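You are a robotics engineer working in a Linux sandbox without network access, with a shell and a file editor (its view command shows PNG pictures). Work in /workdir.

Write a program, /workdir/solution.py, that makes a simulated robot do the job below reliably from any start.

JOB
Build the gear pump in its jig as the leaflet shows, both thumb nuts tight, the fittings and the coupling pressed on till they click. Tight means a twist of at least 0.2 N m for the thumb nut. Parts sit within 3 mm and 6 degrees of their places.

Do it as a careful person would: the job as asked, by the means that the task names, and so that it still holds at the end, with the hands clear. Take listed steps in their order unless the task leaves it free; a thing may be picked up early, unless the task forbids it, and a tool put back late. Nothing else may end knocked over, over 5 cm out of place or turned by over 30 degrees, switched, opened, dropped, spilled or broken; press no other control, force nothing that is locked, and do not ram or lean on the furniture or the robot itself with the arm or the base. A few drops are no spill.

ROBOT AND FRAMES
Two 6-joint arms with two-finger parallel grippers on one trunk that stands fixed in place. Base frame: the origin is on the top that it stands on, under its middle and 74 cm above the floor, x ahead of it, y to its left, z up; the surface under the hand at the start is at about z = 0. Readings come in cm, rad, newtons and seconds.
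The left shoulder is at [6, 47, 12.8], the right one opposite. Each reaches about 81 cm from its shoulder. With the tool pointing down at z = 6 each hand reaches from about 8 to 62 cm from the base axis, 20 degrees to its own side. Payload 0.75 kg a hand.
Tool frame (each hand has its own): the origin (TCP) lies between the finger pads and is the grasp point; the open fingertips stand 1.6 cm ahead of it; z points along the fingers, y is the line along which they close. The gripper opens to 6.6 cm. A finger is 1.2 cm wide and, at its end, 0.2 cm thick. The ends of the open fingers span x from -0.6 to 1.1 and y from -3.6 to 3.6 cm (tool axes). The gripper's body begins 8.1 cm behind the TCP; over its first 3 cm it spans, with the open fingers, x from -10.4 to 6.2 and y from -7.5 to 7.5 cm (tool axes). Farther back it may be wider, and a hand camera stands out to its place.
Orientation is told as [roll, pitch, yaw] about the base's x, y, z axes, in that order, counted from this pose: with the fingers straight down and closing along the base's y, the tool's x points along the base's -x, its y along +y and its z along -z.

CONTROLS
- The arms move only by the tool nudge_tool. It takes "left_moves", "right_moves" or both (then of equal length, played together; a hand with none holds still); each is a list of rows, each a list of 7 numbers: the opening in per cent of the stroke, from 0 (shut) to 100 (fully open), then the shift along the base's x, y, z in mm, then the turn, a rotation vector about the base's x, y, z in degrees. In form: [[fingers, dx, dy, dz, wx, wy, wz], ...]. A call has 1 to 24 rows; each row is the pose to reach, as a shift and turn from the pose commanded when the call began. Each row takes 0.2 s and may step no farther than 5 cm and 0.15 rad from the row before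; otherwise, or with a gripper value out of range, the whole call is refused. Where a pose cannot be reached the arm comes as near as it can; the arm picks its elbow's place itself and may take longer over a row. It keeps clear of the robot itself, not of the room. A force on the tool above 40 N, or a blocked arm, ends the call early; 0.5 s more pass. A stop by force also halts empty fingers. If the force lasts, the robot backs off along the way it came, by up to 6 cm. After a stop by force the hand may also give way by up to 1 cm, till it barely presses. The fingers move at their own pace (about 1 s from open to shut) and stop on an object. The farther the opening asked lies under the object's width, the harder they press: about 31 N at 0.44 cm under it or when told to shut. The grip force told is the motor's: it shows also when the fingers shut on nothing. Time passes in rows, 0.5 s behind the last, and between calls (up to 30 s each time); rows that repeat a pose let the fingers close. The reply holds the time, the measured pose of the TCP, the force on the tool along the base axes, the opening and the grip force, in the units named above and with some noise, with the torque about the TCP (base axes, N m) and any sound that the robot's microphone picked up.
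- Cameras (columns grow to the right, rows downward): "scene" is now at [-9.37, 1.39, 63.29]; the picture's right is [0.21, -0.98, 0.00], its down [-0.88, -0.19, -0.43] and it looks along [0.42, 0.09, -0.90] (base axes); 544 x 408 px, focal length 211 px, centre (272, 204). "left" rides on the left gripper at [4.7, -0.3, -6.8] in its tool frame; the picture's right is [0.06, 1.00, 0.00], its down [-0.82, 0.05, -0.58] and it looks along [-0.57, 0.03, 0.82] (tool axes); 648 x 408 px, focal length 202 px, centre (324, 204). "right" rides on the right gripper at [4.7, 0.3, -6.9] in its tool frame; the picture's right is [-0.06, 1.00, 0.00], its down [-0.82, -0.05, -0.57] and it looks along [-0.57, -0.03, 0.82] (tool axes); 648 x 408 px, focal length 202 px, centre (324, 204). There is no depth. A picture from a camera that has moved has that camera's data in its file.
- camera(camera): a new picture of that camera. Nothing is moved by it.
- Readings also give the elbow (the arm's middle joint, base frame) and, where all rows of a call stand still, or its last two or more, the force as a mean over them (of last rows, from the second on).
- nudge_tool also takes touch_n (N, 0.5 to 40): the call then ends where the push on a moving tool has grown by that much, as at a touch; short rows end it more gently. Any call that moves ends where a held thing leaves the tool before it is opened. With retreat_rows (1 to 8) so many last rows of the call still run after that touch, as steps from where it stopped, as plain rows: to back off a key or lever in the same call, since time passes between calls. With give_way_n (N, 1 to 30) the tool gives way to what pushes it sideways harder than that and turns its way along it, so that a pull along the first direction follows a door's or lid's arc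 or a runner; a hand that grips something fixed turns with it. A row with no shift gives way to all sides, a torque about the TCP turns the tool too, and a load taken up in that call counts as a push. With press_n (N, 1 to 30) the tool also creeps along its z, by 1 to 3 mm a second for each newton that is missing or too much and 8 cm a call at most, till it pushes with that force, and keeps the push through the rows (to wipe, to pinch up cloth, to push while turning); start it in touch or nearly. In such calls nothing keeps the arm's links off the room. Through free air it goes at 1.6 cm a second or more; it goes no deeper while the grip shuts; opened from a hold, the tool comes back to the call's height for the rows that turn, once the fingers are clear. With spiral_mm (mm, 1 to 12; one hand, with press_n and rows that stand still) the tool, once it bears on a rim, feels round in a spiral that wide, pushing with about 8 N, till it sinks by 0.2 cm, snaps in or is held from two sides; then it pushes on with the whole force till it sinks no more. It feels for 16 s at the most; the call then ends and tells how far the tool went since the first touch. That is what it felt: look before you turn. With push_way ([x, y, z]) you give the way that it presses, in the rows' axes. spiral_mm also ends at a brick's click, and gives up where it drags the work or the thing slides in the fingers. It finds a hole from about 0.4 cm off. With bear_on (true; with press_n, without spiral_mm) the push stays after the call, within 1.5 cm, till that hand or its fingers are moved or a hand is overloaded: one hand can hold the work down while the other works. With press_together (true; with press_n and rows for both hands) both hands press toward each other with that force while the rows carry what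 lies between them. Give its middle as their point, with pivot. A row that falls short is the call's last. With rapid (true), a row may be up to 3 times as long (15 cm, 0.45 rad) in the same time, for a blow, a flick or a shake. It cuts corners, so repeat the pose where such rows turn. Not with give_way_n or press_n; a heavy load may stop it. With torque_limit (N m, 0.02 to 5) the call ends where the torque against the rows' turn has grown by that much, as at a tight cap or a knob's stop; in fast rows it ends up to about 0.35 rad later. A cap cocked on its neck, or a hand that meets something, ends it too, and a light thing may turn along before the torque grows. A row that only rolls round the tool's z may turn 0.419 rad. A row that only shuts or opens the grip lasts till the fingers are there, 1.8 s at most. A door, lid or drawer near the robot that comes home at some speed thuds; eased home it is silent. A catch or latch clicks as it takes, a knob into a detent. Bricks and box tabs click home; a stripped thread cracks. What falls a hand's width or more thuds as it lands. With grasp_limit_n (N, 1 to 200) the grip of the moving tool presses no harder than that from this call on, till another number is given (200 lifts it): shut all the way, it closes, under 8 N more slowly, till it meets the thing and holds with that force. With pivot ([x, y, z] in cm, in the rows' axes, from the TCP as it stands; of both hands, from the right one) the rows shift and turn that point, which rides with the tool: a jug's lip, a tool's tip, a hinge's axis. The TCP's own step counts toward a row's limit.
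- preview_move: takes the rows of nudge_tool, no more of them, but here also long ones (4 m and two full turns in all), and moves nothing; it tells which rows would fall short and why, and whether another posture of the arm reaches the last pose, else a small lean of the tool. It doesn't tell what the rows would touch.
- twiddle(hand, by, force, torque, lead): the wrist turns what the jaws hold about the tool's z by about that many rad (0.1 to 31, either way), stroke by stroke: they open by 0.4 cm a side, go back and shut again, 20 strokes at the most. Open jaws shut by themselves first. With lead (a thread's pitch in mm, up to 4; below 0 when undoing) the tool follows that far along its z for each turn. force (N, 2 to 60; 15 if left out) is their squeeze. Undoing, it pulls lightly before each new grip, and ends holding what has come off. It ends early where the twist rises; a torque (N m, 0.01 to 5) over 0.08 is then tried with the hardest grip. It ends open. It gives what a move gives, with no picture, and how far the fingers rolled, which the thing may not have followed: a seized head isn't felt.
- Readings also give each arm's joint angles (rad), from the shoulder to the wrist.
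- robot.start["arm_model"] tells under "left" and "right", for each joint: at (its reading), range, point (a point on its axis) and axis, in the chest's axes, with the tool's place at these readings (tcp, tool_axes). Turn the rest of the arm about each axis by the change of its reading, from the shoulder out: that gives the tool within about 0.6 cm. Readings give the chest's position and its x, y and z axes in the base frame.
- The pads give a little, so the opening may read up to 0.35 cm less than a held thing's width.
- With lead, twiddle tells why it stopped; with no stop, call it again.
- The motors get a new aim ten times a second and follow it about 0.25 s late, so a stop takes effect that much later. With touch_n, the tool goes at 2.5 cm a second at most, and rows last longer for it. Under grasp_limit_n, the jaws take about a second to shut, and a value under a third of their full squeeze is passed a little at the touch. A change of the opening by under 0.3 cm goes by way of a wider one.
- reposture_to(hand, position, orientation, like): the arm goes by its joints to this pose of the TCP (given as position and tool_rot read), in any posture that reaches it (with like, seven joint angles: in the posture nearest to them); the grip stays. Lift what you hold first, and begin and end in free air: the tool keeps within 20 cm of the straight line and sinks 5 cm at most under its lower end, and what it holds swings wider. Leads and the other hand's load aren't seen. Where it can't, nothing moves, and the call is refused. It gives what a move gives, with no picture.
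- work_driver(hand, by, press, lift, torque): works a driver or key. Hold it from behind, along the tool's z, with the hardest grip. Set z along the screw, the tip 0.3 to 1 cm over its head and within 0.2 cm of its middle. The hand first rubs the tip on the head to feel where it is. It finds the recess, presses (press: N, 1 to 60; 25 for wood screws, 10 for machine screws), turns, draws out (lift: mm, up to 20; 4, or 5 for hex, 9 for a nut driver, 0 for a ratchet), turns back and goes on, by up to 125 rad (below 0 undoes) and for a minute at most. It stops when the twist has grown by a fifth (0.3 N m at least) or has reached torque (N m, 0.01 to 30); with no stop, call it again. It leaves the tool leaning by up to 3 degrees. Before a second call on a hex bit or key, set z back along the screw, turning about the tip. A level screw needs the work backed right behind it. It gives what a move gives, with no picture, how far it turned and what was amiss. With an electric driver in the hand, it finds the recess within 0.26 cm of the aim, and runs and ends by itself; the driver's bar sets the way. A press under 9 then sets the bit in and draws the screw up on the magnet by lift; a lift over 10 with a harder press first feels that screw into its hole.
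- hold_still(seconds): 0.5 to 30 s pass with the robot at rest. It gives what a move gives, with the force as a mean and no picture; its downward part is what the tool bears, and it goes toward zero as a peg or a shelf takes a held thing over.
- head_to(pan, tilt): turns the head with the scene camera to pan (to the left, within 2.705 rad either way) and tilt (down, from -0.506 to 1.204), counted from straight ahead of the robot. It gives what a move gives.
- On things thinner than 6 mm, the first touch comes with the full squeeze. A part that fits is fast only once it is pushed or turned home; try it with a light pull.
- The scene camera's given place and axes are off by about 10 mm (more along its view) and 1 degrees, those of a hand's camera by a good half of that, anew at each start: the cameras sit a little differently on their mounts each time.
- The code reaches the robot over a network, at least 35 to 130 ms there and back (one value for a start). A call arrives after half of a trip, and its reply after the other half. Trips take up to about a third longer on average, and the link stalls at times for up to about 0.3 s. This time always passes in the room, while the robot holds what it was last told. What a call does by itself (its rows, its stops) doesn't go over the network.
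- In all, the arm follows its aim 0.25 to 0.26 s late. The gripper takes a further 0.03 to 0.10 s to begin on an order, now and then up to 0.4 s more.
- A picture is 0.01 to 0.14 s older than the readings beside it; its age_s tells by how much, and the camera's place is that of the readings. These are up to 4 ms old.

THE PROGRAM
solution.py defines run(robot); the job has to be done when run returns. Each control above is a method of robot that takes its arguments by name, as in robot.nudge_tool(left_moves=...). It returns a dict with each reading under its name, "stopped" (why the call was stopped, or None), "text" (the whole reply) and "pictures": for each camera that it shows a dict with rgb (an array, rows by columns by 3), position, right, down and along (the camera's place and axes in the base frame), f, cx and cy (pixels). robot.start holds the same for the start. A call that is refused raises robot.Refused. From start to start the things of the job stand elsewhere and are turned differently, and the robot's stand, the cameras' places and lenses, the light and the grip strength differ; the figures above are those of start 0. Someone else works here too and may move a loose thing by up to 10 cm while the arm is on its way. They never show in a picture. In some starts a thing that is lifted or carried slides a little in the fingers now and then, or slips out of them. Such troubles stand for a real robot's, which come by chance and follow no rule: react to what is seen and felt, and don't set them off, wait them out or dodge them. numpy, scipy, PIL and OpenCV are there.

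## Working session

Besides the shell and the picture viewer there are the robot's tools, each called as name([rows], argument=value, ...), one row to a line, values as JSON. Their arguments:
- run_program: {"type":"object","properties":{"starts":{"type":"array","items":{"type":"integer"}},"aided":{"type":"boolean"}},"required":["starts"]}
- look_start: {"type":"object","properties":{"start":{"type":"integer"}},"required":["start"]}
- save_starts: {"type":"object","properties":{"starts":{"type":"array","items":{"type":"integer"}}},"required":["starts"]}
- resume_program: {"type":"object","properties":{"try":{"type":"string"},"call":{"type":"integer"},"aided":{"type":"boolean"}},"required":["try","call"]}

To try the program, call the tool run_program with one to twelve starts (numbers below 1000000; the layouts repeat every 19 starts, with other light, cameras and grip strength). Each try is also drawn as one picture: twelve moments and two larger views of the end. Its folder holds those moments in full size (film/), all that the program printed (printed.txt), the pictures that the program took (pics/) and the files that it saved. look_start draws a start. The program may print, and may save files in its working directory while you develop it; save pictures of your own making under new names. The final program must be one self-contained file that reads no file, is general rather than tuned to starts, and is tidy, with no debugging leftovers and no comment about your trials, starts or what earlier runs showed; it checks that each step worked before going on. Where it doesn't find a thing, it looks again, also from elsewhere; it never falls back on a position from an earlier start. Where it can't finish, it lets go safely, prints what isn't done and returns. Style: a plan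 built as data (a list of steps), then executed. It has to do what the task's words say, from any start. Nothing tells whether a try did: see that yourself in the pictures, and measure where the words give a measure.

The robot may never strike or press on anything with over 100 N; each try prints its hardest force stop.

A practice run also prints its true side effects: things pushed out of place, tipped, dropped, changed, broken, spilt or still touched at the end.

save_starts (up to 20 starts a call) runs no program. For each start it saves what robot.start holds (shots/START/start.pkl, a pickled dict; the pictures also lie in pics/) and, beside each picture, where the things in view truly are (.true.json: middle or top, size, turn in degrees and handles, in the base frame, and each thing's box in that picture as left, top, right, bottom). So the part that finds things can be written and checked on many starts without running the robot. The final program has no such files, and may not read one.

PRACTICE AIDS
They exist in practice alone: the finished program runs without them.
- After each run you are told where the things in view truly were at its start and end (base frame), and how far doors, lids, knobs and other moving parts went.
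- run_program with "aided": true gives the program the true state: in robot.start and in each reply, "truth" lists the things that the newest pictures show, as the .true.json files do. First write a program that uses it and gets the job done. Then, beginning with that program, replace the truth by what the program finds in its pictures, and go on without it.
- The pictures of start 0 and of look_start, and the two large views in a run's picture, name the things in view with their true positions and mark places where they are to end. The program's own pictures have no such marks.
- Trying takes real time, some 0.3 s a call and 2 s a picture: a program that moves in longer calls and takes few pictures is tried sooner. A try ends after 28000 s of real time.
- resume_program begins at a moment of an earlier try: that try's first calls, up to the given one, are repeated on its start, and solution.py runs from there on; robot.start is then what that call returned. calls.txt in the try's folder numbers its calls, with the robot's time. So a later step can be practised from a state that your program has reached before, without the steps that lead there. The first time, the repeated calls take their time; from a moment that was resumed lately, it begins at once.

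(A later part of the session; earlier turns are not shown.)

```bash
cd /workdir; cat dev/src/e_bench.py; cat dev/harness.py; cat dev/pack.py
```

```text
# ---------------------------------------------------------------- the bench

class Bench:
    """The robot's arms and what it knows of the things before it."""

    def __init__(self, robot):
        self.robot = robot
        self.arms = [Arm(robot, side) for side in ("left", "right")]
        self.furniture = [(MAST, pose())] + [(ARM_FOOT, pose(arm.shoulder * [1, 1, 0])) for arm in self.arms]
        self.random = np.random.default_rng(0)
        self.jig = pose()
        self.sightings = []
        self.letdowns = []      # the kinds and places of things that were not to be had where they seemed to be
        self.things = []        # all that stands or lies about; what an arm holds is its load

    def obstacles(self, but=None):
        return self.furniture + [(JIG, self.jig)] + [(thing.kind.shape, thing.pose) for thing in self.things if thing is not but]

    # ------------------------------------------------------------ getting about

    def raised(self, arm, q, height, nearer=0):
        """Joints that hold the tool as q does but that high, and nearer to the shoulder by that much or as need be."""
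        T = arm.tool_at(q)
        inward = unit((arm.shoulder - origin(T)) * [1, 1, 0])
        poses = pose(Z * max(0, height - T[2, 3]) + np.outer(nearer + np.arange(14), inward)) @ T
        options = arm.joints_for(poses)
        good = (arm.room(options) > 0) & (np.abs(options[:, 5] - q[5]) < 1)
        return options[np.argmax(good)] if good.any() else q

    def travel(self, arm, goal):
        """Go to these joint values by the shortest of a few routes that keeps clear of everything."""
        arm.fix_aim()
        points = hand_points(max(arm.opening, arm.grip * STROKE / 100))[::2]
        points = np.r_[points, carry(arm.load.pose, arm.load.kind.shape.corners)] if arm.load else points
        obstacles, start = self.obstacles(), arm.joints

        def leeway(joints):
            poses = arm.tool_at(joints)
            return np.minimum(clearance(poses, points, obstacles), carry(poses, points)[..., 2].min(-1))

        routes = [[goal]]
        for height in (12, 16, 21):
            up, over = self.raised(arm, start, height), self.raised(arm, goal, height)
            middle = (up + over) / 2
            inner = arm.joints_for(pose(np.r_[24, arm.shoulder[1] * 0.4, height + 3]) @ DOWN)
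            routes += [[up, goal], [over, goal], [up, over, goal], [up, np.r_[inner[:5], middle[5]], over, goal]]
        ends, merits = leeway(np.array([start, goal])), []
        for route in routes:
            stops = [start, *route]
            joints = np.concatenate([np.linspace(a, b, 3 + int(25 * np.abs(b - a).max())) for a, b in zip(stops, stops[1:])])
            way = origin(arm.tool_at(joints))
            wanted = np.minimum(ends[0] + 0.3 * norm(way - way[0]), ends[1] + 0.3 * norm(way - way[-1])) - 0.2
            merits.append((leeway(joints) - np.minimum(wanted, 3)).min())
            if merits[-1] >= 0:
                break
        if not arm.swing(*routes[np.argmax(merits)]):
            raise Trouble(f"the {arm.side} arm was stopped on its way")

    def park(self, arm):
        goal = arm.joints_for(pose((33, arm.shoulder[1], 25)) @ DOWN)
        if np.abs(goal - arm.joints)[:5].max() > 0.15:
            self.travel(arm, np.r_[goal[:5], np.clip(arm.joints[5], -1.6, 1.6)])

    def take_turn(self, arm):
        for other in self.arms:
            if other is not arm:
                self.park(other)
        return arm

    def vantages(self, arm, places, marks=None, room=4.5):
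        """Joints that hold the open hand at these places, turned at random, with room about it and the marks in sight."""
        leans, yaws = self.random.uniform(-0.4, 0.4, places.shape) * [1, 1, 0], self.random.uniform(-np.pi, np.pi, len(places))
        poses = pose(places, leans) @ about(Z, yaws) @ DOWN
        joints = arm.joints_for(poses)
        keep = (arm.room(joints) > 0.05) & (np.abs(joints[:, 3]) < 0.7)
        if marks is not None:
            seen = arm.field().sees(carry(inv(poses), marks).reshape(-1, 3))
            keep &= seen.reshape(len(poses), -1).mean(1) > 0.9
        keep[keep] = clearance(poses[keep], hand_points(STROKE)[::2], self.obstacles(), room + 0.5) > room
        return joints[keep]

    def look_from(self, arm, joints):
        self.take_turn(arm).grip = 100.0
        self.travel(arm, joints)
        return arm.look()

    # ------------------------------------------------------------ calibration

    def jig_misses(self, arm, joints, seen, values):
        """How far the jig, seen from the tool at these joints, lies from where the values have it."""
        return gap(pose((*values[18:20], 0), Z * values[20]), arm.tool_at(joints, values[:18]) @ seen)

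    def jig_slopes(self, arm, joints, seen):
        values = np.r_[arm.errors, self.jig[:2, 3], heading(self.jig)]
        misses = self.jig_misses(arm, joints, seen, values)
        slopes = [self.jig_misses(arm, joints, seen, values + 1e-5 * step) - misses for step in np.eye(21)]
        return misses, np.stack(slopes, -1) / 1e-5

    def learn(self, arm, view, found):
        """Add a sighting of the jig and work out both arms' errors and the jig's place anew."""
        blur = spread(0.05, 0.002)
        weight = inv(np.eye(6) + found.information @ blur) @ found.information
        self.sightings.append((arm, view.joints, inv(view.camera @ inv(arm.mount)) @ found.pose, weight))
        prior = np.r_[ERROR_SPREAD, ERROR_SPREAD, 3, 3, 0.3] ** -2.0
        for _ in range(3):
            normal = np.diag(prior)
            pull = -prior * np.r_[self.arms[0].errors, self.arms[1].errors, 0, 0, 0]
            for index, each in enumerate(self.arms):
                own = [sighting[1:] for sighting in self.sightings if sighting[0] is each]
                if own:
                    joints, seen, weights = map(np.array, zip(*own))
                    misses, slopes = self.jig_slopes(each, joints, seen)
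                    weights = weights / (1 + np.einsum("ni,nij,nj->n", misses, weights, misses) / 30)[:, None, None] ** (_ > 1)
                    columns = np.r_[18 * index + np.arange(18), 36, 37, 38]
                    normal[np.ix_(columns, columns)] += np.einsum("nia,nij,njb->ab", slopes, weights, slopes, optimize=True)
                    pull[columns] -= np.einsum("nia,nij,nj->a", slopes, weights, misses)
            change = np.linalg.solve(normal, pull)
            for index, each in enumerate(self.arms):
                each.errors = each.errors + change[18 * index:18 * index + 18]
            self.jig = moved(self.jig, np.r_[change[36:38], 0, 0, 0, change[38]])
        self.covariance = inv(normal)

    def doubt(self, arm):
        """The covariance of this arm's errors and of the jig's place."""
        if not self.sightings:
            return np.diag(np.r_[ERROR_SPREAD, 1.5, 1.5, 0.05] ** 2)
        columns = np.r_[18 * self.arms.index(arm) + np.arange(18), 36, 37, 38]
        return self.covariance[np.ix_(columns, columns)]

    def calibrate(self, arm, looks=7):
        """Look at the jig from the places that tell most about the arm's errors. Returns the views."""
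        shifts = self.random.uniform((-24, -30, 13), (10, 30, 22), (2500, 3))
        marks = carry(self.jig, lattice((-4, 0, 4), (-9, -3, 3, 9), [1.5]))
        joints, views = self.vantages(self.take_turn(arm), origin(self.jig) + shifts[norm(shifts) < 30], marks), []
        blur, done = spread(0.08, 0.004), 0
        for _ in range(2 * looks):
            poses = arm.tool_at(joints)
            slopes = self.jig_slopes(arm, joints, inv(poses) @ self.jig)[1]
            gain = np.linalg.slogdet(slopes @ self.doubt(arm) @ np.swapaxes(slopes, 1, 2) + blur)[1]
            gain -= 0.25 * np.abs(joints - arm.joints).max(1)
            if not done:
                gain = -norm((origin(poses @ arm.mount) - origin(self.jig))[:, :2])
            choice = np.argmax(gain)
            view, joints = self.look_from(arm, joints[choice]), np.delete(joints, choice, 0)
            slopes = self.jig_slopes(arm, view.joints, inv(arm.tool) @ self.jig)[1]
            covariance = slopes @ self.doubt(arm) @ slopes.T + 2 * blur
            start = climb(contrast(view, JIG, self.jig, 6 if not done else 3), self.jig, covariance, count=400 if done else 1500)
            found = fit([view], JIG, self.jig, 4 * covariance, start, (6, 4, 3, 2, 1.5))
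            if found.support > 0.55 and found.count > 100:
                self.learn(arm, view, found)
                views.append(view)
                done += 1
            if done == looks:
                return views
        raise Trouble(f"the {arm.side} camera could not make out the jig")
"""Development harness: logging, checkpoints, overlays."""
import sys,os,pickle,time,traceback,resource; sys.path.insert(0,'/workdir/dev')
os.environ.setdefault('OPENBLAS_NUM_THREADS','1')
import pump, rig
from pump import *
from rig import say
cv2.setNumThreads(1)
PINCH=np.array([0.3,0,1.55])
MM=np.array([10,10,10,57.3,57.3,57.3])
def f(v): return '['+' '.join('%.1f'%x for x in np.ravel(v))+']'
KINDS={'idler axle':AXLE,'dowel':DOWEL,'drive gear':DRIVE_GEAR,'idler gear':IDLER_GEAR,'gear housing':HOUSING,'pump cover':COVER,'small washer':WASHER,'flanged bush':BUSH,'thumb nut':NUT,'inlet fitting':INLET,'outlet fitting':OUTLET,'drive coupling':COUPLING,'shaft block':SHAFT_BLOCK,'fitting block':FITTING_BLOCK,'ribbed rest':REST}
NAME={id(k.shape):k.name for k in KINDS.values()}
class S: robot=None; nfit=0; draw=True; b=None; quiet=0; views=None; seen={}
def overlay(v,shape,T,label,others=(),pad=10):
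    S.nfit+=1
    pts=shape.outline(origin(inv(T)@v.camera))[0]; w=carry(T,pts); px=v.project(w); ok=v.sees(w,others)
    ins=v.inside(px)
    if not ins.any() or not S.draw: return
    lo,hi=px[ins].min(0),px[ins].max(0); u=np.round((lo+hi)/2); r=int(max(hi-lo)*.6)+pad
    im=cv2.resize(cv2.getRectSubPix(v.rgb[:,:,::-1].copy(),(2*r,2*r),tuple(u+.5)),(380,380),interpolation=cv2.INTER_CUBIC)
    for q,o in zip(px,ok): cv2.circle(im,tuple(np.round(((q-u-.5+r)*190/r-.5)).astype(int).tolist()),1 if o else 0,(0,255,0) if o else (0,0,255),-1)
    im=im[::-1,::-1].copy(); cv2.putText(im,f'{S.nfit} '+label,(4,16),0,0.55,(0,255,255),1); os.makedirs('fits',exist_ok=True); cv2.imwrite('fits/%03d.jpg'%S.nfit,im,[1,92])
def wrap(cls,name,after,before=None):
    g=getattr(cls,name)
    def w(*a,**k):
        if before: before(*a,**k)
        r=g(*a,**k); after(r,*a,**k); return r
    setattr(cls,name,w)
def base_true():
    if not hasattr(S,'base'):
        ts=[t for t in getattr(S.robot,'seen',{}).values() if t['name']=='pump base']
        if not ts: return origin(S.b.jig)
        S.base=np.array(ts[0]['centre'])
    return S.base
def vs(kind,T):
    """Believed against true."""
    c=carry(T,kind.middle[None])[0]+(base_true()-origin(S.b.jig))*[1,1,0]
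    ts=[t for t in getattr(S.robot,'now',[]) if KINDS.get(t['name']) is kind]
    if not ts: return 'true ?'
    t=min(ts,key=lambda t:norm(c-t['centre']))
    return f"err {f(10*(c-t['centre']))} tilt {57.3*tilt(T):.0f}/{t['tilt']}"
def install(robot):
    S.robot=robot
    wrap(Bench,'__init__',lambda r,b,*a: setattr(S,'b',b))
    def onfit(r,views,shape,expected,cov,start=None,reaches=None,others=()):
        if sys._getframe(2).f_code.co_name=='recognise': return
        n=NAME.get(id(shape),'jig' if shape.solids else 'fingers')
        overlay(views[-1],shape,r.pose,f'{n} {r.support:.2f}',others)
        say(f'  #{S.nfit} c{robot.n} fit {n} {f(gap(expected,r.pose)*MM)} sup {r.support:.2f} n{r.count}')
    def onrec(r,views,kind,expected,cov,others=()):
        S.fits=S.fits[-5:]+[r]
        if S.quiet: return
        overlay(views[-1],kind.shape,r.pose,f'{kind.name} {r.merit:.2f}',others)
        who=sys._getframe(2); who=(who.f_back if who.f_code.co_name=='<genexpr>' else who); who=(who.f_back if who.f_code.co_name=='best_of' else who).f_code.co_name
        say(f'  #{S.nfit} c{robot.n} {who} {kind.name} {f(gap(expected,r.pose)*MM)} n{r.count} merit {r.merit:.2f} {vs(kind,r.pose)}')
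    wrap(pump,'fit',onfit); wrap(pump,'recognise',onrec)
    wrap(Finder,'close_ups',lambda r,*a: setattr(S,'views',r))
    def pregauge(b,arm,*a): S.quiet=1; S.before=(arm.load.pose.copy(),arm.load.doubt.copy()); S.looks=[]; S.fits=[]
    def ongauge(r,b,arm,joints,play=.35):
        S.quiet=0; t=arm.load; v=S.looks[-1][0]
        overlay(v,t.kind.shape,t.pose,f'{t.kind.name} gauge {r}')
        say(f'  #{S.nfit} c{robot.n} GAUGE {t.kind.name} {"SLID" if r else "firm"} {f(gap(S.before[0],t.pose)*MM)} merits {" ".join("%.2f"%x.merit for x in S.fits[-3:])} before {vs(t.kind,arm.tool@S.before[0])} after {vs(t.kind,arm.tool@t.pose)}')
        os.makedirs('gauge',exist_ok=True)
        open(f'gauge/{robot.n}.pk','wb').write(pickled(dict(n=robot.n,k=t.kind,before=S.before,after=t.pose,mount=arm.mount,opening=arm.opening,play=play,jig=b.jig,down=-arm.tool_at(joints)[2,:3],
            looks=[(dict(rgb=v.rgb,f=v.focal,cx=v.centre[0]+.5,cy=v.centre[1]+.5),T,tr) for v,T,tr in S.looks])))
    S.looks=[]; S.fits=[]
    wrap(Handler,'gauge',ongauge,pregauge)
    wrap(Arm,'look',lambda v,a: S.looks.append((v,a.tool,getattr(robot,'now',[]))) or S.looks.__delitem__(slice(0,-3)))
    def prestock(b,*a): S.quiet=1
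    def onstock(r,b,chart,kind):
        S.quiet=0; say(f'  c{robot.n} stands {kind.name} {f(origin(r.pose))} merit {r.merit:.2f} {vs(kind,r.pose) if r.merit else ""}')
    wrap(Finder,'standing',onstock,prestock)
    def oninspect(r,b,kind,place,span,likely):
        S.quiet=0
        for v in S.views: overlay(v,kind.shape,r.pose,f'{kind.name} {r.merit:.2f}',b.obstacles(),30)
        say(f'  #{S.nfit} c{robot.n} INSPECT {kind.name} at {f(place)} -> {f(origin(r.pose))} merit {r.merit:.2f} sup {r.support:.2f} n{r.count} {vs(kind,r.pose)} cpu {time.process_time():.0f}')
    def preinspect(b,*a):
        S.quiet=1; S.last=pickled((b,a))
    wrap(Finder,'inspect',oninspect,preinspect)
    def onups(r,b,*a):
        os.makedirs('insp',exist_ok=True)
        open(f'insp/{robot.n}.pk','wb').write(pickled((S.last,[(dict(rgb=v.rgb,f=v.focal,cx=v.centre[0]+.5,cy=v.centre[1]+.5),v.camera,v.blockers) for v in r],getattr(robot,'now',[]))))
    wrap(Finder,'close_ups',onups)
    wrap(Arm,'settle',lambda r,a,*x,**k: say(f'  c{robot.n} settle {f(r*MM)}'))
    wrap(Arm,'line',lambda r,a,goal,*x,**k: (not r) and say(f'  c{robot.n} line {f(gap(goal@pose(PINCH),a.tool@pose(PINCH))*MM)} z {origin(a.tool@pose(PINCH))[2]:.2f} F {f(a.reply[a.side+"_wrist_force"])} w {a.opening} CUT'))
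    wrap(Arm,'set_opening',lambda r,a,w,**k: w==0 and say(f'  c{robot.n} shut -> {a.opening} {a.reply[a.side+"_finger_force"]}N'))
    wrap(Builder,'accept',lambda r,b,thing,step: b.offset(thing,step)[0]<1.5 and (say('  accept',r,'%.2f %.2f'%b.offset(thing,step)),tell(b,thing.kind)))
    wrap(Builder,'screw_on',lambda r,b,arm: say('  SCREWED',r,'%.1f'%b.turned,arm.heard))
    def ontight(r,b,arm): say('  TIGHTEN',r,' '.join('%.3f:%.2f'%x for x in S.tw)); S.tw=None
    S.tw=None
    wrap(Builder,'tighten',ontight,lambda b,arm: setattr(S,'tw',[(arm.joints[5],arm.reply[arm.side+'_ft_torque'][2])]))
    wrap(Arm,'shove',lambda r,a,c: S.tw and S.tw.append((a.joints[5],a.reply[a.side+'_ft_torque'][2])))
    wrap(Builder,'press_home',lambda r,b,arm: say('  PRESSED',r,arm.heard,f(arm.reply[arm.side+'_wrist_force'])))
    def ontake(r,a,reply):
        extra={k:v for k,v in reply.items() if not k.startswith(('left_','right_','chest','head','right joints','left joints')) and not k.startswith('stopped in') and k not in('t','text','pictures','truth','arm_model','stops so far') and v}
        if extra: say(f'  c{robot.n} !',str(extra)[:170])
    wrap(Arm,'take',ontake)
    def onhold(h,b,thing,*a,**k):
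        if sys._getframe(2).f_code.co_name in('grasp','attempt'): say('  hold',thing.kind.name,f(origin(h.start)),'->',f(origin(h.goal)),h.arm and h.arm.side,round(float(h.strain),1),'leans',round(float(180-57.3*tilt(h.take))),round(float(180-57.3*tilt(h.put))),'yaws',round(float(57.3*heading(h.take))),round(float(57.3*heading(h.put))))
    wrap(Handler,'best_hold',onhold); wrap(Handler,'next_hold',onhold)
    wrap(Arm,'lower',lambda r,a,goal,p,*x,**k: say(f'  c{robot.n} lower {f(gap(goal@pose(p),a.tool@pose(p))*MM)} z {origin(a.tool@pose(p))[2]:.2f} F {f(a.reply[a.side+"_wrist_force"])} w {a.opening}'))

    wrap(Builder,'carry_out',lambda *a: None,lambda b,step: save(b,f'{PLAN.index(step) if step in PLAN else "?"} {step.kind.name}'))
    def onrecover(b,step,trouble):
        S.quiet=0; say(f'TROUBLE c{robot.n}',trouble); save(b,'recover')
        if not isinstance(trouble,Trouble): say(''.join(traceback.format_exception(trouble)))
    wrap(Builder,'recover',lambda *a: None,onrecover)
    wrap(Builder,'stand_down',lambda r,b: (robot.camera(camera='scene'),save(b,'end'),say('rss',resource.getrusage(0).ru_maxrss//1000)))
    for name in('survey','carry_out'):
        def guard(g):
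            def w(*a):
                try: return g(*a)
                except Exception: say('FATAL',traceback.format_exc()); raise
            return w
        setattr(Builder,name,guard(getattr(Builder,name)))
class Saver(pickle.Pickler):
    def persistent_id(s,o):
        if o is S.robot: return 'robot'
        if o is ROUGH: return 'rough'
        if isinstance(o,Kind): return 'k:'+o.name
class Loader(pickle.Unpickler):
    def persistent_load(s,i): return S.robot if i=='robot' else ROUGH if i=='rough' else next(k for k in [*KINDS.values(),LEAFLET,CARTON,STAND] if 'k:'+k.name==i)
def pickled(o):
    import io; s=io.BytesIO(); Saver(s).dump(o); return s.getvalue()
def unpickled(d):
    import io; return Loader(io.BytesIO(d)).load()
def save(b,tag):
    os.makedirs('ck',exist_ok=True); Saver(open(f'ck/{S.robot.n}.pk','wb')).dump((b,tag)); say(f'== c{S.robot.n} {tag} t {max(a.reply["t"] for a in b.arms):.0f} cpu {time.process_time():.0f} {time.strftime("%H:%M")}')
def restore(path): return Loader(open(path,'rb')).load()
def tell(b,kind):
    base=base_true()
    for t in getattr(S.robot,'now',[]):
        if KINDS.get(t['name']) is kind and norm(np.array(t['centre'][:2])-base[:2])<8: say('  TRUTH',t['name'],f(np.array(t['centre'][:2])-base[:2]),'z',t['foot_top_z'],'yaw',t['yaw'],'tilt',t['tilt'])
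def inject(robot,drops):
    """Let the part go on the way: drops maps a step's number to the number of the call after the grasp."""
    S.count=None; S.step=None
    wrap(Builder,'carry_out',lambda *a: None,lambda b,step: setattr(S,'step',PLAN.index(step)))
    wrap(Handler,'grasp',lambda r,b,*a: setattr(S,'count',drops.pop(S.step,None)))
    nudge=robot.nudge_tool
    def nudge_tool(**kw):
        if S.count is not None:
            S.count-=1
            if S.count<0:
                S.count=None; key=[k for k in kw if k.endswith('moves')][0]; arm=S.b.arms[key[0]=='r']
                if arm.load:
                    rows=kw[key]; k=int(np.random.default_rng(robot.n).integers(len(rows))); g=min(100,100*(arm.load.kind.width+.8)/6.6)
                    rows=rows[:k]+[[g,*r[1:]] for r in (rows[k:]+rows[-1:]*2)[:3]]
                    r=nudge(**{key:rows}); say(f'INJECTED c{robot.n} drop of',arm.load.kind.name,'at',r[arm.side+'_position'])
                    return dict(nudge(**{key:[[0.,0,0,0,0,0,0]]}),stopped='slip')
        return nudge(**kw)
    robot.nudge_tool=nudge_tool
def main(robot,drops=None):
    robot=rig.Proxy(robot); install(robot)
    if drops: inject(robot,drops)
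    pump.run(robot)
"""solution.py = pump + logging in one file. Optional argument: a dict of drops by layout."""
import sys
src={n:open(f'/workdir/dev/{n}.py').read().replace("sys.path.insert(0,'/workdir/dev')","pass") for n in ('pump','rig','harness')}
drops=sys.argv[1] if len(sys.argv)>1 else None
open('/workdir/solution.py','w').write(f'''import sys, types
SOURCES = {src!r}
for name, text in SOURCES.items():
    sys.modules[name] = types.ModuleType(name)
    exec(compile(text, "/workdir/dev/" + name + ".py", "exec"), sys.modules[name].__dict__)
def run(robot):
    sys.modules["harness"].main(robot{f", {drops}.get(sys.modules['rig'].start_no())" if drops else ""})
''')
```

```bash
cd /workdir; cat dev/src/c_parts.py
```

```text
# ---------------------------------------------------------------- the things on the bench

STUDS = [(0, 5.4), (0, -5.4)]
DOWEL_HOLES = [(1.6, 3.9), (1.6, -3.9)]
DRIVE_HOLE, IDLER_HOLE = (0, 1.52), (0, -1.52)
INLET_PORT, OUTLET_PORT = (-1.8, 0), (1.8, 0)
PLATE_TOP, BASE_TOP, HOUSING_TOP, COVER_TOP, STUD_TOP = 0.8, 3.0, 4.5, 5.7, 6.7
TOOTH = np.pi / 6


def jig_shape():
    """The jig with the pump's base in it. The dowel holes lie toward x."""
    shape = Shape(0.3).box(5, 11, 0, PLATE_TOP).box(2.7, 6.7, PLATE_TOP, BASE_TOP)
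    shape.frame(5, 11, PLATE_TOP, side=-1, rim=1).frame(5, 11, 0, side=-1).frame(2.7, 6.7, BASE_TOP, side=1)
    shape.box(2, 7.95, PLATE_TOP, 2)
    for sign in (1, -1):
        shape.box(3.95, 1.2, PLATE_TOP, 2, (0, 4.8 * sign)).post(0.6, PLATE_TOP, 1.3, (0, 9.7 * sign))
    for centre in STUDS:
        shape.post(0.42, BASE_TOP, STUD_TOP, centre)
    for centre in DOWEL_HOLES:
        shape.ring(0.49, BASE_TOP, centre, side=-1)
    for centre in (DRIVE_HOLE, IDLER_HOLE):
        shape.ring(0.59, BASE_TOP, centre, side=-1)
    return shape


def gear_shape(low):
    shape, top = Shape().post(1.75, low, low + 1.4), low + 1.4
    flank = np.array([(1.14, -0.17, top), (1.45, -0.18, top), (1.75, -0.05, top)])
    corners = carry(about(Z, TOOTH * np.arange(12)), np.r_[flank, flank[::-1] * [1, -1, 1]]).reshape(-1, 3)
    for index in range(72):
        if index % 6 != 2:
            shape.line(corners[index - 72], corners[index - 71], side=1)
    return shape


def plate_shape(height):
    shape = Shape(0.2).box(2.7, 6.7, 0, height).frame(2.7, 6.7, height).frame(2.7, 6.7, 0)
    for centres, radius in ((STUDS, 0.53), (DOWEL_HOLES, 0.49)):
        for centre in centres:
            shape.ring(radius, height, centre)
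    return shape


def housing_shape():
    shape = plate_shape(1.5)
    for centre in (DRIVE_HOLE, IDLER_HOLE):
        rim = Shape(0.2).ring(1.82, 1.5, centre).edges
        shape.edges = np.r_[shape.edges, rim[rim[:, 1] * centre[1] > 0.6]]
    return shape


def cover_shape():
    return plate_shape(1.2).ring(0.87, 1.2, DRIVE_HOLE).ring(0.59, 1.2, IDLER_HOLE).ring(0.56, 1.2, INLET_PORT)


def fitting_shape(stub):
    return Shape().drum(0.65, 0.8, 3.1, 0.18).drum(stub, 0, 0.9, 0.05, ends=[-1]).ring(0.42, 3.1)


def collar_shape(radius, neck, height, hole):
    shape = Shape().drum(radius, neck, height, 0.05, ends=[-1]).drum(0.8, 0, neck + 0.1, 0.05, ends=[-1])
    return shape.ring(radius - 0.02, height).ring(hole, height, side=-1).ring(hole, 0, side=-1)


def rest_shape():
    shape, rib = Shape().box(4.5, 1.8, 0, 0.4).frame(4.5, 1.8, 0.4, side=1), Shape().box(0.6, 1.8, 0, 1.2)
    return shape.join(rib, pose(2.6 * X)).join(rib, pose(-2.6 * X))


def hull(corners, spacing=1.0):
    shape = Shape(spacing)
    shape.solids.append(Solid(corners))
    return shape


def leaflet_shape():
    """The leaflet on its stand. Its origin is at the middle of its near edge."""
    face = np.array([(0, 21, 0.2), (0, -21, 0.2), (12.5, -21, 26.5), (12.5, 21, 26.5)])
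    shape = hull(np.r_[face, lattice((0, 19.3), (-21, 21), [0])])
    for a, b in zip(face, np.roll(face, 1, 0)):
        shape.line(b, a, trim=1)
    return shape


def hand_points(opening):
    """Points all over the gripper, in the tool frame."""
    points = [lattice((-3.2, 0, 3.2), np.linspace(-7.5, 7.5, 7), (-8.1, -11.5)),
              lattice((3.5, 6.3), (-1.3, 1.3), (-5.8, -8.5)),
              lattice((-10.4, -8, -5), (-2.5, 0, 2.5), (-10, -12.5, -15)),
              circle(3.5, -16, count=8), circle(3.5, -21, count=8)]
    for z in (1.85, 1.4, 0.9, 0.3, -0.4, -1.2, -2, -3, -4, -5.5):
        back, front, inner, outer = (np.interp(-z, (-1.9, 2, 4, 5.5), values) for values in (
            (-0.2, -1.6, -2.3, -2.9), (0.8, 1.6, 3.3, 3.8), (0, 0.4, 0.6, 0.75), (0.2, 1.85, 2.8, 3.3)))
        sides = opening / 2 + np.linspace(inner, outer, 2 if z > 0 else 3)
        points.append(lattice(np.linspace(back, front, 4), np.r_[sides, -sides], [z]))
    return np.concatenate(points)


def spikes(obstacles):
    """The tops of the obstacles that are thin enough to pass between the points of the gripper."""
    return np.concatenate([carry(T, solid.corners[solid.corners[:, 2] > solid.corners[:, 2].max() - 0.01][::4])
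                           for shape, T in obstacles for solid in shape.solids if np.ptp(solid.corners[:, 0]) < 1.5])


def clearance(poses, points, obstacles, enough=4.0):
    """For each pose, how far the points that it carries stay from the (shape, pose) obstacles."""
    world = carry(poses, points)
    least = np.full(world.shape[:-1], float(enough))
    for shape, T in obstacles:
        corners = carry(T, shape.corners)
        near = ((world > corners.min(0) - enough) & (world < corners.max(0) + enough)).all(-1)
        if near.any():
            least[near] = np.minimum(least[near], shape.distance(carry(inv(T), world[near])))
    return least.min(-1)


def round_marks(paint, z, inner, outer):
    """Paint that shows on these circles, and not on those."""
    return [(paint, np.concatenate([circle(radius, z, count=12) for radius in radii]), weight)
            for radii, weight in ((inner, 1), (outer, -1))]


def border(half_x, half_y, z, centre=(0, 0)):
    return Shape(min(half_x, half_y, 2) / 2).frame(half_x, half_y, z, centre=centre, trim=0).edges[:, :3]


def box_marks(paint, half_x, half_y, z, weight=1.0):
    return [(paint, border(half_x - 0.5, half_y - 0.5, z), weight), (paint, border(half_x + 0.8, half_y + 0.8, z), -weight)]


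@dataclass(eq=False)
class Kind:
    """A sort of thing. Its frame has its origin under its middle and z up, as it is fitted."""
    name: str
    shape: Shape
    marks: list                 # (paint, points at one height, weight)
    turns: int = 24             # in how many ways round it is the same; 24 if it is round
    width: float = 0.0          # between the fingers
    grip: float = 0.0           # how high on it they pinch
    bearings: tuple = (0,)      # how the tool may be turned to it about z
    steepest: float = 0.53      # how far the tool may lean
    pinch: tuple = (0.3, 0, 1.55)   # where the fingers hold it, in the tool frame
    flips: bool = False         # whether it is the same upside down

    def __post_init__(self):
        self.pinch = np.array(self.pinch)
        self.radius, self.height = norm(self.shape.corners[:, :2]).max(), self.shape.corners[:, 2].max()
        self.spins = about(Z, np.arange(self.turns) * 2 * np.pi / self.turns)
        self.round = self.turns == 24
        self.middle = np.array([0, 0, self.height / 2])
        self.flip = pose(self.height * Z, np.pi * X)
        self.lying = pose(self.radius * Z, np.pi / 2 * Y) @ pose(-self.middle)

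    def silhouette(self, eye):
        """Marks for any pose: its paint within its outline as seen from eye, and not just outside."""
        core, halo = [], []
        for solid in self.shape.solids:
            centre, spokes = solid.centre, solid.corners[::3] - solid.centre
            core += [centre + 0.75 * spokes, centre + spokes * [0.6, 0.6, 0.25]]
            halo += [centre + spokes + 0.5 * np.sign(spokes) * Z, centre + spokes * [1, 1, 0.5] + 0.5 * unit(spokes * [1, 1, 0])]
        halo = np.concatenate(halo)
        free = ~np.any([solid.hides(2 * halo - eye, eye, 0.25) for solid in self.shape.solids], 0)
        return [(self.marks[0][0], np.concatenate(core), 1), (self.marks[0][0], halo[free], -1)]

    def bare(self):
        """This kind as told by its edges alone; between the fingers its paint is in their shade."""
        return replace(self, marks=[])

    def blot(self):
        """This kind with marks by which it shows on a chart however it lies."""
        if self.turns < 12:
            return self
        size = np.hypot(self.radius, self.height / 2)
        return replace(self, marks=round_marks(self.marks[0][0], min(self.radius, self.height / 2), [0.7 * self.radius], [size + 0.7]))

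    def attitudes(self):
        """Poses, with its middle at the origin, that come near any way in which it may have landed."""
        yaws = about(Z, np.arange(24) * np.pi / 12)
        if self.turns < 12:
            turns = [yaws @ pose(turn=lean) for lean in 0.3 * np.array([0 * X, X, -X, Y, -Y])]
        else:
            slants = np.pi / 6 * np.arange(1, 4 if self.flips else 6)
            turns = [about(Z, [0] if self.round else TOOTH * np.arange(3) / 3)] + [yaws[::2] @ about(Y, slant) for slant in slants]
            turns += [] if self.flips else [about(Y, [np.pi])]
        return np.concatenate(turns) @ pose(-self.middle)


@dataclass(eq=False)
class Thing:
    kind: Kind
    pose: np.ndarray            # on the bench, or in the tool frame while it is held
    doubt: np.ndarray           # the covariance of that pose
    fitted: bool = False


MAST = hull(np.r_[circle(2.8, 12), circle(2.8, 50, (-10, 0))]).post(5.5, 0, 3).post(4.3, 0, 14)
ARM_FOOT = Shape().post(12, 0, 2.5).post(8, 0, 16)
JIG = jig_shape()
STAND = Kind("jig", JIG, box_marks("black", 5, 11, PLATE_TOP, 0.7) + box_marks("steel", 2.7, 6.7, BASE_TOP, 0.3), 2)
LEAFLET = Kind("leaflet", leaflet_shape(),
               [("steel", lattice([0.4], range(-20, 21), [0.7]), 0.6), ("steel", lattice([0.4], (-23, -22, 22, 23), [0.7]), -0.2),
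                ("mat", lattice([-0.8], range(-20, 21), [0]), 0.4)], 1)
CARTON = Kind("carton", Shape(0.7).box(7, 10, 0, 11).frame(7, 10, 11).frame(7, 10, 0),
              box_marks("warm", 7, 10, 11, 0.6) + box_marks("warm", 7, 10, 0.5, 0.4), 2)
SHAFT_BLOCK = Kind("shaft block", Shape().box(8.8, 2.3, 0, 1.8).frame(8.8, 2.3, 1.8, side=1), box_marks("white", 8.8, 2.3, 1.8), 2)
FITTING_BLOCK = Kind("fitting block", Shape().box(7, 2.3, 0, 1.8).frame(7, 2.3, 1.8, side=1), box_marks("white", 7, 2.3, 1.8), 2)
REST = Kind("ribbed rest", rest_shape(), box_marks("white", 4.5, 1.8, 0.5), 2)

CROSSWISE = (np.pi / 2, -np.pi / 2)
LABELS = [("red", border(0.3, 0.6, 1.2, (1.8, -1.9)), 0.5), ("blue", border(0.3, 0.5, 1.2, (-1.8, -1.8)), 0.3)]
AXLE = Kind("idler axle", Shape().drum(0.5, 0, 3.8, 0.15).ring(0.38, 3.79, side=1), round_marks("steel", 3.8, [0.2], [1.1]), 24, 1.0, 2.7, flips=True)
DOWEL = Kind("dowel", Shape().drum(0.4, 0, 3.6, 0.12, side=-1), round_marks("black", 3.2, [0.2], [1.1]), 24, 0.8, 2.6, flips=True)
DRIVE_GEAR = Kind("drive gear", gear_shape(1.1).drum(0.5, 0, 6.2, 0.15), round_marks("steel", 2.5, [0.8, 1.1], [2.3]), 12, 1.0, 4.6, (0, TOOTH / 2))
IDLER_GEAR = Kind("idler gear", gear_shape(0).ring(0.52, 1.4, side=-1), round_marks("bronze", 1.4, [0.9, 1.3], [2.3]), 12, 3.4, 0.7, (TOOTH / 2,), 0.36, flips=True)
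HOUSING = Kind("housing", housing_shape(), box_marks("blue", 2.7, 6.7, 1.5), 1, 5.4, 0.75, CROSSWISE)
COVER = Kind("cover", cover_shape(), box_marks("steel", 2.7, 6.7, 1.2, 0.6) + LABELS, 1, 5.4, 0.6, CROSSWISE)
WASHER = Kind("washer", Shape().drum(1.0, 0, 0.3, 0.05).ring(0.46, 0.3), round_marks("steel", 0.3, [0.75], [1.5]), 24, 2.0, 0.1, steepest=0.36, flips=True)
BUSH = Kind("bush", collar_shape(1.1, 1.0, 2.0, 0.52), round_marks("bronze", 2.0, [0.8], [1.8]), 24, 2.2, 1.5)
NUT = Kind("thumb nut", collar_shape(1.33, 1.2, 2.4, 0.44), round_marks("brass", 2.4, [0.9], [2.0]), 24, 2.66, 1.8, steepest=0.05, pinch=(0, 0, 1.1))
INLET = Kind("inlet fitting", fitting_shape(0.49), round_marks("blue", 2.3, [0.45], [1.4]), 24, 1.3, 2.2)
OUTLET = Kind("outlet fitting", fitting_shape(0.39), round_marks("red", 2.3, [0.45], [1.4]), 24, 1.3, 2.2)
COUPLING = Kind("coupling", Shape().drum(1.24, 0, 3.0, 0.09).ring(0.54, 0, side=-1), round_marks("orange", 3.0, [0.4, 0.9], [2.0]), 24, 2.5, 2.2)
STOCK = [LEAFLET, CARTON, HOUSING, SHAFT_BLOCK, FITTING_BLOCK, COVER, REST, NUT, NUT, COUPLING, BUSH, IDLER_GEAR,
         INLET, OUTLET, DOWEL, DOWEL, WASHER, WASHER, DRIVE_GEAR, AXLE]     # the easiest to tell come first
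HOLDERS = {DOWEL: (SHAFT_BLOCK, lattice((-6.6, -2.6, 2.6, 6.6), [0], [0.5])), WASHER: (REST, lattice((-2.6, 2.6), [0], [1.2]))}
```

```bash
cd /workdir; ls runs | grep -E '^0(29|30)'; ls runs/030_start71; grep -n -E '^==|TROUBLE' runs/030_start71/dbg.txt | head -40
```

```text
029_start57
029_start58
029_start59
029_start60
029_start61
029_start62
029_start63
029_start64
029_start65
029_start66
029_start67
029_start68
030_start69
030_start70
030_start71
030_start72
030_start73
030_start74
030_start75
030_start77
030_start78
030_start79
calls.txt
ck
dbg.txt
film.png
fits
gauge
printed.txt
solution.py
39:== c63 0 idler axle t 131 cpu 42 08:08
59:== c98 1 dowel t 206 cpu 45 08:10
79:== c135 2 dowel t 258 cpu 49 08:11
99:== c169 3 drive gear t 300 cpu 52 08:12
121:== c202 4 idler gear t 344 cpu 56 08:13
147:== c245 5 housing t 406 cpu 59 08:15
200:TROUBLE c380 the housing does not go in
201:== c380 recover t 570 cpu 75 08:20
227:== c443 6 cover t 653 cpu 84 08:23
250:== c486 7 washer t 714 cpu 89 08:25
276:== c538 8 washer t 777 cpu 95 08:27
297:== c570 9 bush t 819 cpu 99 08:29
319:== c610 10 thumb nut t 869 cpu 104 08:32
364:== c725 11 thumb nut t 1061 cpu 108 08:45
415:== c819 12 inlet fitting t 1239 cpu 115 08:55
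437:== c856 13 outlet fitting t 1282 cpu 119 08:56
440:TROUBLE c857 the right arm was stopped on its way
441:== c857 recover t 1287 cpu 119 08:56
463:== c899 14 coupling t 1342 cpu 124 08:58
485:== c940 end t 1395 cpu 128 09:00
```

```bash
cd /workdir; grep -n -E '^==|TROUBLE' runs/030_start75/dbg.txt | head -40; cat dev/rig.py
```

```text
39:== c62 0 idler axle t 120 cpu 42 08:08
65:== c113 1 dowel t 209 cpu 48 08:10
85:== c145 2 dowel t 252 cpu 51 08:11
106:== c183 3 drive gear t 300 cpu 55 08:12
128:== c216 4 idler gear t 336 cpu 58 08:13
154:== c256 5 housing t 385 cpu 61 08:15
177:== c299 6 cover t 441 cpu 64 08:16
200:== c341 7 washer t 493 cpu 68 08:18
242:TROUBLE c467 the washer does not go in
243:== c467 recover t 640 cpu 84 08:25
263:TROUBLE c532 the washer has slid too far in the fingers
264:== c532 recover t 720 cpu 94 08:28
288:== c585 8 washer t 790 cpu 102 08:31
309:== c620 9 bush t 833 cpu 106 08:33
326:TROUBLE c667 the bush has slid too far in the fingers
327:== c667 recover t 898 cpu 115 08:36
353:== c731 10 thumb nut t 984 cpu 124 08:40
396:== c803 11 thumb nut t 1127 cpu 128 08:50
437:== c886 12 inlet fitting t 1277 cpu 132 08:59
459:== c925 13 outlet fitting t 1322 cpu 135 09:00
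481:== c961 14 coupling t 1365 cpu 139 09:02
503:== c1000 end t 1415 cpu 143 09:05
"""Logging proxy for development."""
import pickle,time,sys,os,numpy as np
class Proxy:
    def __init__(s,robot):
        s._r=robot; s.start=robot.start; s.Refused=robot.Refused; s.seen={}; s.n=0; s.f=open('log.pk','wb'); s.tag=''
        s._note(robot.start); pickle.dump(('start',{},robot.start,''),s.f)
    def _note(s,r):
        if r.get('truth'):
            s.now=r['truth']
            for t in s.now: s.seen[(t['name'],round(t['centre'][0]),round(t['centre'][1]))]=t
    def __getattr__(s,name):
        fn=getattr(s._r,name)
        def call(**kw):
            s.n+=1
            w=time.time(); r=fn(**kw); s._note(r); s.last=r; s.tag=(w,time.time())
            pickle.dump((name,kw,r,s.tag),s.f); s.f.flush()
            return r
        return call
def load(d):
    L=[]; f=open(d+'/log.pk','rb')
    while True:
        try: L.append(pickle.load(f))
        except Exception: return L
LOG=None
def say(*a,**k):
    global LOG
    if LOG is None: LOG=open('dbg.txt','w')
    print(*a,file=LOG,flush=True,**k)
np.set_printoptions(precision=2,suppress=True,linewidth=200)
def start_no():
    return int(os.path.basename(os.getcwd()).split('start')[1])
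def all_truth(n):
    import json; th={}
    for c in ['scene','right','left']:
        for t in json.load(open(f'/workdir/shots/{n%19}/pics/000_{c}.true.json'))['things']: th[(t['name'],round(t['centre'][0]),round(t['centre'][1]))]=t
    return th
```

```bash
cd /workdir; sed -n 147,226p runs/030_start71/dbg.txt | cut -c1-200
```

```text
== c245 5 housing t 406 cpu 59 08:15
  hold housing [25.2 20.4 -0.1] -> [26.1 -5.8 3.0] left 2.3 leans 0 0 yaws 78 90
  #64 c248 measure housing [0.3 0.0 0.3 0.0 -0.1 0.1] n236 merit 1.37 err [1.3 0.8 -1.1] tilt 0/0
  #65 c248 measure housing [0.3 0.1 0.4 0.0 -0.1 0.1] n233 merit 1.31 err [1.3 0.9 -1.0] tilt 0/0
  hold housing [25.3 20.4 -0.1] -> [26.1 -5.8 3.0] left 2.3 leans 0 0 yaws 78 90
  #66 c251 measure housing [-0.2 -0.0 -0.0 -0.0 -0.1 -0.0] n293 merit 1.36 err [1.2 0.8 -1.1] tilt 0/0
  c252 settle [0.1 0.9 -8.2 0.2 0.1 -0.2]
  c253 lower [-0.3 0.7 0.3 0.7 0.2 0.1] z 0.71 F [0.0 2.0 4.2] w 6.61
  c254 shut -> 5.38 26.2N
  #67 c261 GAUGE housing firm [-0.3 0.1 -0.5 -0.6 -0.2 -0.1] merits 0.78 0.78 0.78 before err [-0.5 0.5 -0.7] tilt 0/0 after err [-0.4 0.3 -0.2] tilt 1/0
  #68 c264 fit jig [0.0 0.0 0.0 0.0 0.0 0.0] sup 0.00 n0
  c267 lower [-0.6 -1.8 19.5 -1.2 0.3 -0.0] z 10.45 F [2.5 -7.1 -1.2] w 5.38
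  c270 settle [-0.7 -0.9 -78.1 0.7 -0.1 -0.1]
  c273 lower [-0.2 -2.4 53.1 -1.9 0.1 -0.1] z 11.21 F [-2.1 4.9 -0.7] w 5.38
  #69 c274 fit jig [0.0 0.0 0.0 0.0 0.0 0.0] sup 0.00 n0
  c277 settle [-0.4 0.6 -78.2 1.2 -0.1 -0.1]
  c284 lower [1.8 -2.8 47.6 -0.8 0.1 0.1] z 9.71 F [1.1 -0.9 -0.2] w 5.38
  #70 c292 GAUGE housing firm [0.1 0.0 -0.2 -0.1 -0.1 -0.0] merits 0.76 0.76 0.76 before err [-0.2 0.1 -0.5] tilt 0/1 after err [-0.2 0.3 -0.3] tilt 0/1
  #71 c295 fit jig [0.0 0.0 0.0 0.0 0.0 0.0] sup 0.00 n0
  c296 lower [-1.6 1.1 -14.6 2.0 1.3 0.2] z 7.04 F [5.5 -12.7 -0.2] w 5.38
  c299 settle [0.1 -0.2 -38.5 -1.9 -0.9 0.1]
  c301 lower [1.1 -2.6 20.6 0.7 0.1 -0.1] z 7.96 F [-0.5 1.4 -2.2] w 5.38
  #72 c302 fit jig [0.0 0.0 0.0 0.0 0.0 0.0] sup 0.00 n0
  c305 settle [0.0 -0.2 -48.9 -1.6 -0.4 0.1]
  c308 lower [0.1 -0.2 30.5 1.4 0.3 -0.1] z 8.00 F [0.4 0.4 -3.9] w 5.38
  #73 c316 GAUGE housing firm [-0.2 0.0 0.1 -0.1 0.1 -0.0] merits 0.76 0.76 0.76 before err [0.7 1.2 0.6] tilt 0/1 after err [0.6 1.0 0.5] tilt 0/1
  #74 c319 fit jig [0.0 0.0 0.0 0.0 0.0 0.0] sup 0.00 n0
  c320 lower [0.5 -0.5 -1.0 0.7 0.3 -0.1] z 8.40 F [1.9 -5.4 1.4] w 5.38
  c320 settle [-0.5 0.5 -54.0 -0.7 -0.3 0.1]
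  c323 lower [1.3 -1.0 15.5 1.5 0.4 -0.2] z 7.45 F [-1.1 3.2 -0.1] w 5.38
  #75 c324 fit jig [0.0 0.0 0.0 0.0 0.0 0.0] sup 0.00 n0
  c327 settle [0.3 0.1 -42.9 -1.7 -1.0 0.4]
  c332 lower [-0.4 0.9 -5.4 3.5 1.7 0.1] z 4.41 F [1.6 -5.2 -2.1] w 5.38
  c334 lower [0.0 -2.0 30.6 -1.1 -0.4 -0.0] z 5.91 F [-4.2 10.3 -2.3] w 5.38
  #76 c342 GAUGE housing firm [-0.5 -0.0 -0.1 0.1 -1.6 -0.0] merits 0.76 0.76 0.76 before err [0.6 0.5 0.3] tilt 0/2 after err [0.6 0.2 0.4] tilt 1/2
  #77 c345 fit jig [0.0 0.0 0.0 0.0 0.0 0.0] sup 0.00 n0
  c345 lower [-0.2 1.9 -0.9 0.4 0.1 -0.1] z 8.41 F [-3.9 10.7 -5.5] w 5.38
  c347 settle [-0.1 0.5 -45.1 -0.0 -0.0 0.1]
  c350 lower [0.5 -0.5 14.0 0.0 -0.1 -0.1] z 7.30 F [-2.4 8.5 -8.1] w 5.38
  #78 c351 fit jig [0.0 0.0 0.0 0.0 0.0 0.0] sup 0.00 n0
  c352 settle [-0.2 0.4 -43.6 -0.0 0.1 0.1]
  c355 lower [0.3 -0.1 30.5 -0.3 -0.3 -0.1] z 8.00 F [1.7 -2.8 -1.6] w 5.38
  #79 c363 GAUGE housing firm [-0.2 -0.0 -0.1 0.2 -0.6 0.0] merits 0.79 0.79 0.79 before err [-0.2 0.1 -0.4] tilt 0/1 after err [-0.2 -0.0 -0.4] tilt 1/1
  #80 c366 fit jig [0.0 0.0 0.0 0.0 0.0 0.0] sup 0.00 n0
  c366 lower [-3.0 9.9 -15.6 1.7 0.6 -0.1] z 6.94 F [10.1 -26.5 1.8] w 5.38
  c369 settle [0.3 -1.9 -37.7 1.6 1.0 0.0]
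  c371 lower [0.0 1.8 0.3 -1.9 -1.1 0.1] z 5.93 F [8.8 -21.7 1.5] w 5.38
  #81 c372 fit jig [0.0 0.0 0.0 0.0 0.0 0.0] sup 0.00 n0
  c375 settle [0.3 -0.8 -25.7 2.2 0.9 0.0]
  c376 lower [-0.5 1.4 -1.1 -1.9 -0.8 -0.1] z 4.84 F [8.9 -22.3 1.1] w 5.38
  c378 lower [0.2 -1.3 22.9 -0.2 -0.3 -0.1] z 5.14 F [7.2 -17.0 1.4] w 5.38
  c379 ! {'stopped': 'stopped in row 4 (left hand): the force on the tool passed its limit at 40 N (the readings are from after the stop); the commanded pose is now the measured o
  c379 line [0.3 2.2 -12.5 0.1 -0.1 0.4] z 5.46 F [-6.8 20.9 -5.5] w 5.38 CUT
TROUBLE c380 the housing does not go in
== c380 recover t 570 cpu 75 08:20
  #82 c388 GAUGE housing firm [0.1 -0.0 0.0 -0.1 0.5 0.0] merits 0.78 0.75 0.75 before err [0.0 0.4 -0.2] tilt 4/3 after err [0.0 0.5 -0.2] tilt 3/3
  #83 c394 GAUGE housing firm [-0.0 -0.0 0.0 0.2 0.1 0.1] merits 0.77 0.76 0.76 before err [0.6 0.5 -0.1] tilt 0/1 after err [0.6 0.4 -0.1] tilt 0/1
  c396 settle [0.3 0.3 -9.1 -0.2 0.0 0.1]
  c400 lower [-0.1 -0.0 6.3 0.5 0.0 0.3] z 0.03 F [-1.5 4.0 3.6] w 5.38
  hold housing [26.0 14.0 0.0] -> [26.1 -5.8 3.0] left 2.3 leans 0 0 yaws 90 90
  #84 c404 measure housing [0.3 0.1 -0.4 -0.3 -1.0 0.3] n223 merit 1.46 err [1.0 1.0 -0.9] tilt 1/0
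  hold housing [26.0 14.0 -0.0] -> [26.1 -5.8 3.0] left 2.4 leans 1 0 yaws 90 90
  #85 c407 measure housing [-0.2 -0.3 0.1 0.1 0.0 -0.0] n290 merit 1.41 err [0.8 0.7 -0.8] tilt 1/0
  c409 settle [-0.6 -0.2 -6.4 -0.2 -0.3 -0.0]
  c411 lower [-0.4 -0.1 -0.1 -0.5 0.4 0.0] z 0.71 F [0.1 -0.9 4.4] w 6.61
  c412 shut -> 5.39 25.6N
  #86 c419 GAUGE housing firm [0.0 -0.0 -0.2 -0.0 0.0 -0.0] merits 0.77 0.77 0.77 before err [-0.1 -0.2 0.2] tilt 0/1 after err [-0.1 -0.2 0.3] tilt 0/1
  #87 c422 fit jig [0.0 0.0 0.0 0.0 0.0 0.0] sup 0.00 n0
  c423 lower [-0.1 1.5 -2.0 0.4 0.2 0.0] z 8.30 F [4.9 -13.7 -2.8] w 5.39
  c425 settle [0.4 0.2 -57.6 0.3 -0.4 -0.0]
  c430 lower [0.1 0.1 -0.6 0.4 0.7 0.2] z 5.84 F [8.5 -23.2 1.1] w 5.39
  #88 c431 fit jig [0.0 0.0 0.0 0.0 0.0 0.0] sup 0.00 n0
  c431 settle [0.1 -0.1 -28.3 -0.3 -0.7 -0.2]
  c434 lower [-0.6 0.6 -2.3 0.5 0.8 0.1] z 4.72 F [8.0 -18.1 -1.0] w 5.39
  c440 lower [0.4 -0.9 2.3 -0.7 -0.2 0.2] z 3.08 F [-1.4 -0.3 -5.4] w 5.39
  #89 c443 fit jig [0.1 0.2 -0.2 -0.1 0.0 -0.0] sup 1.00 n133
  #90 c443 check housing [0.2 -0.3 -0.0 0.0 -0.3 0.2] n245 merit 1.36 err [0.3 -0.1 -0.7] tilt 0/0
  #91 c443 check housing [0.4 0.0 -0.4 -0.6 -0.8 -0.1] n261 merit 1.38 err [0.2 -0.2 -0.1] tilt 1/0
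  accept True 0.00 0.00
  TRUTH gear housing [0.0 0.0] z [3.0, 4.5] yaw -90.0 tilt 0
```

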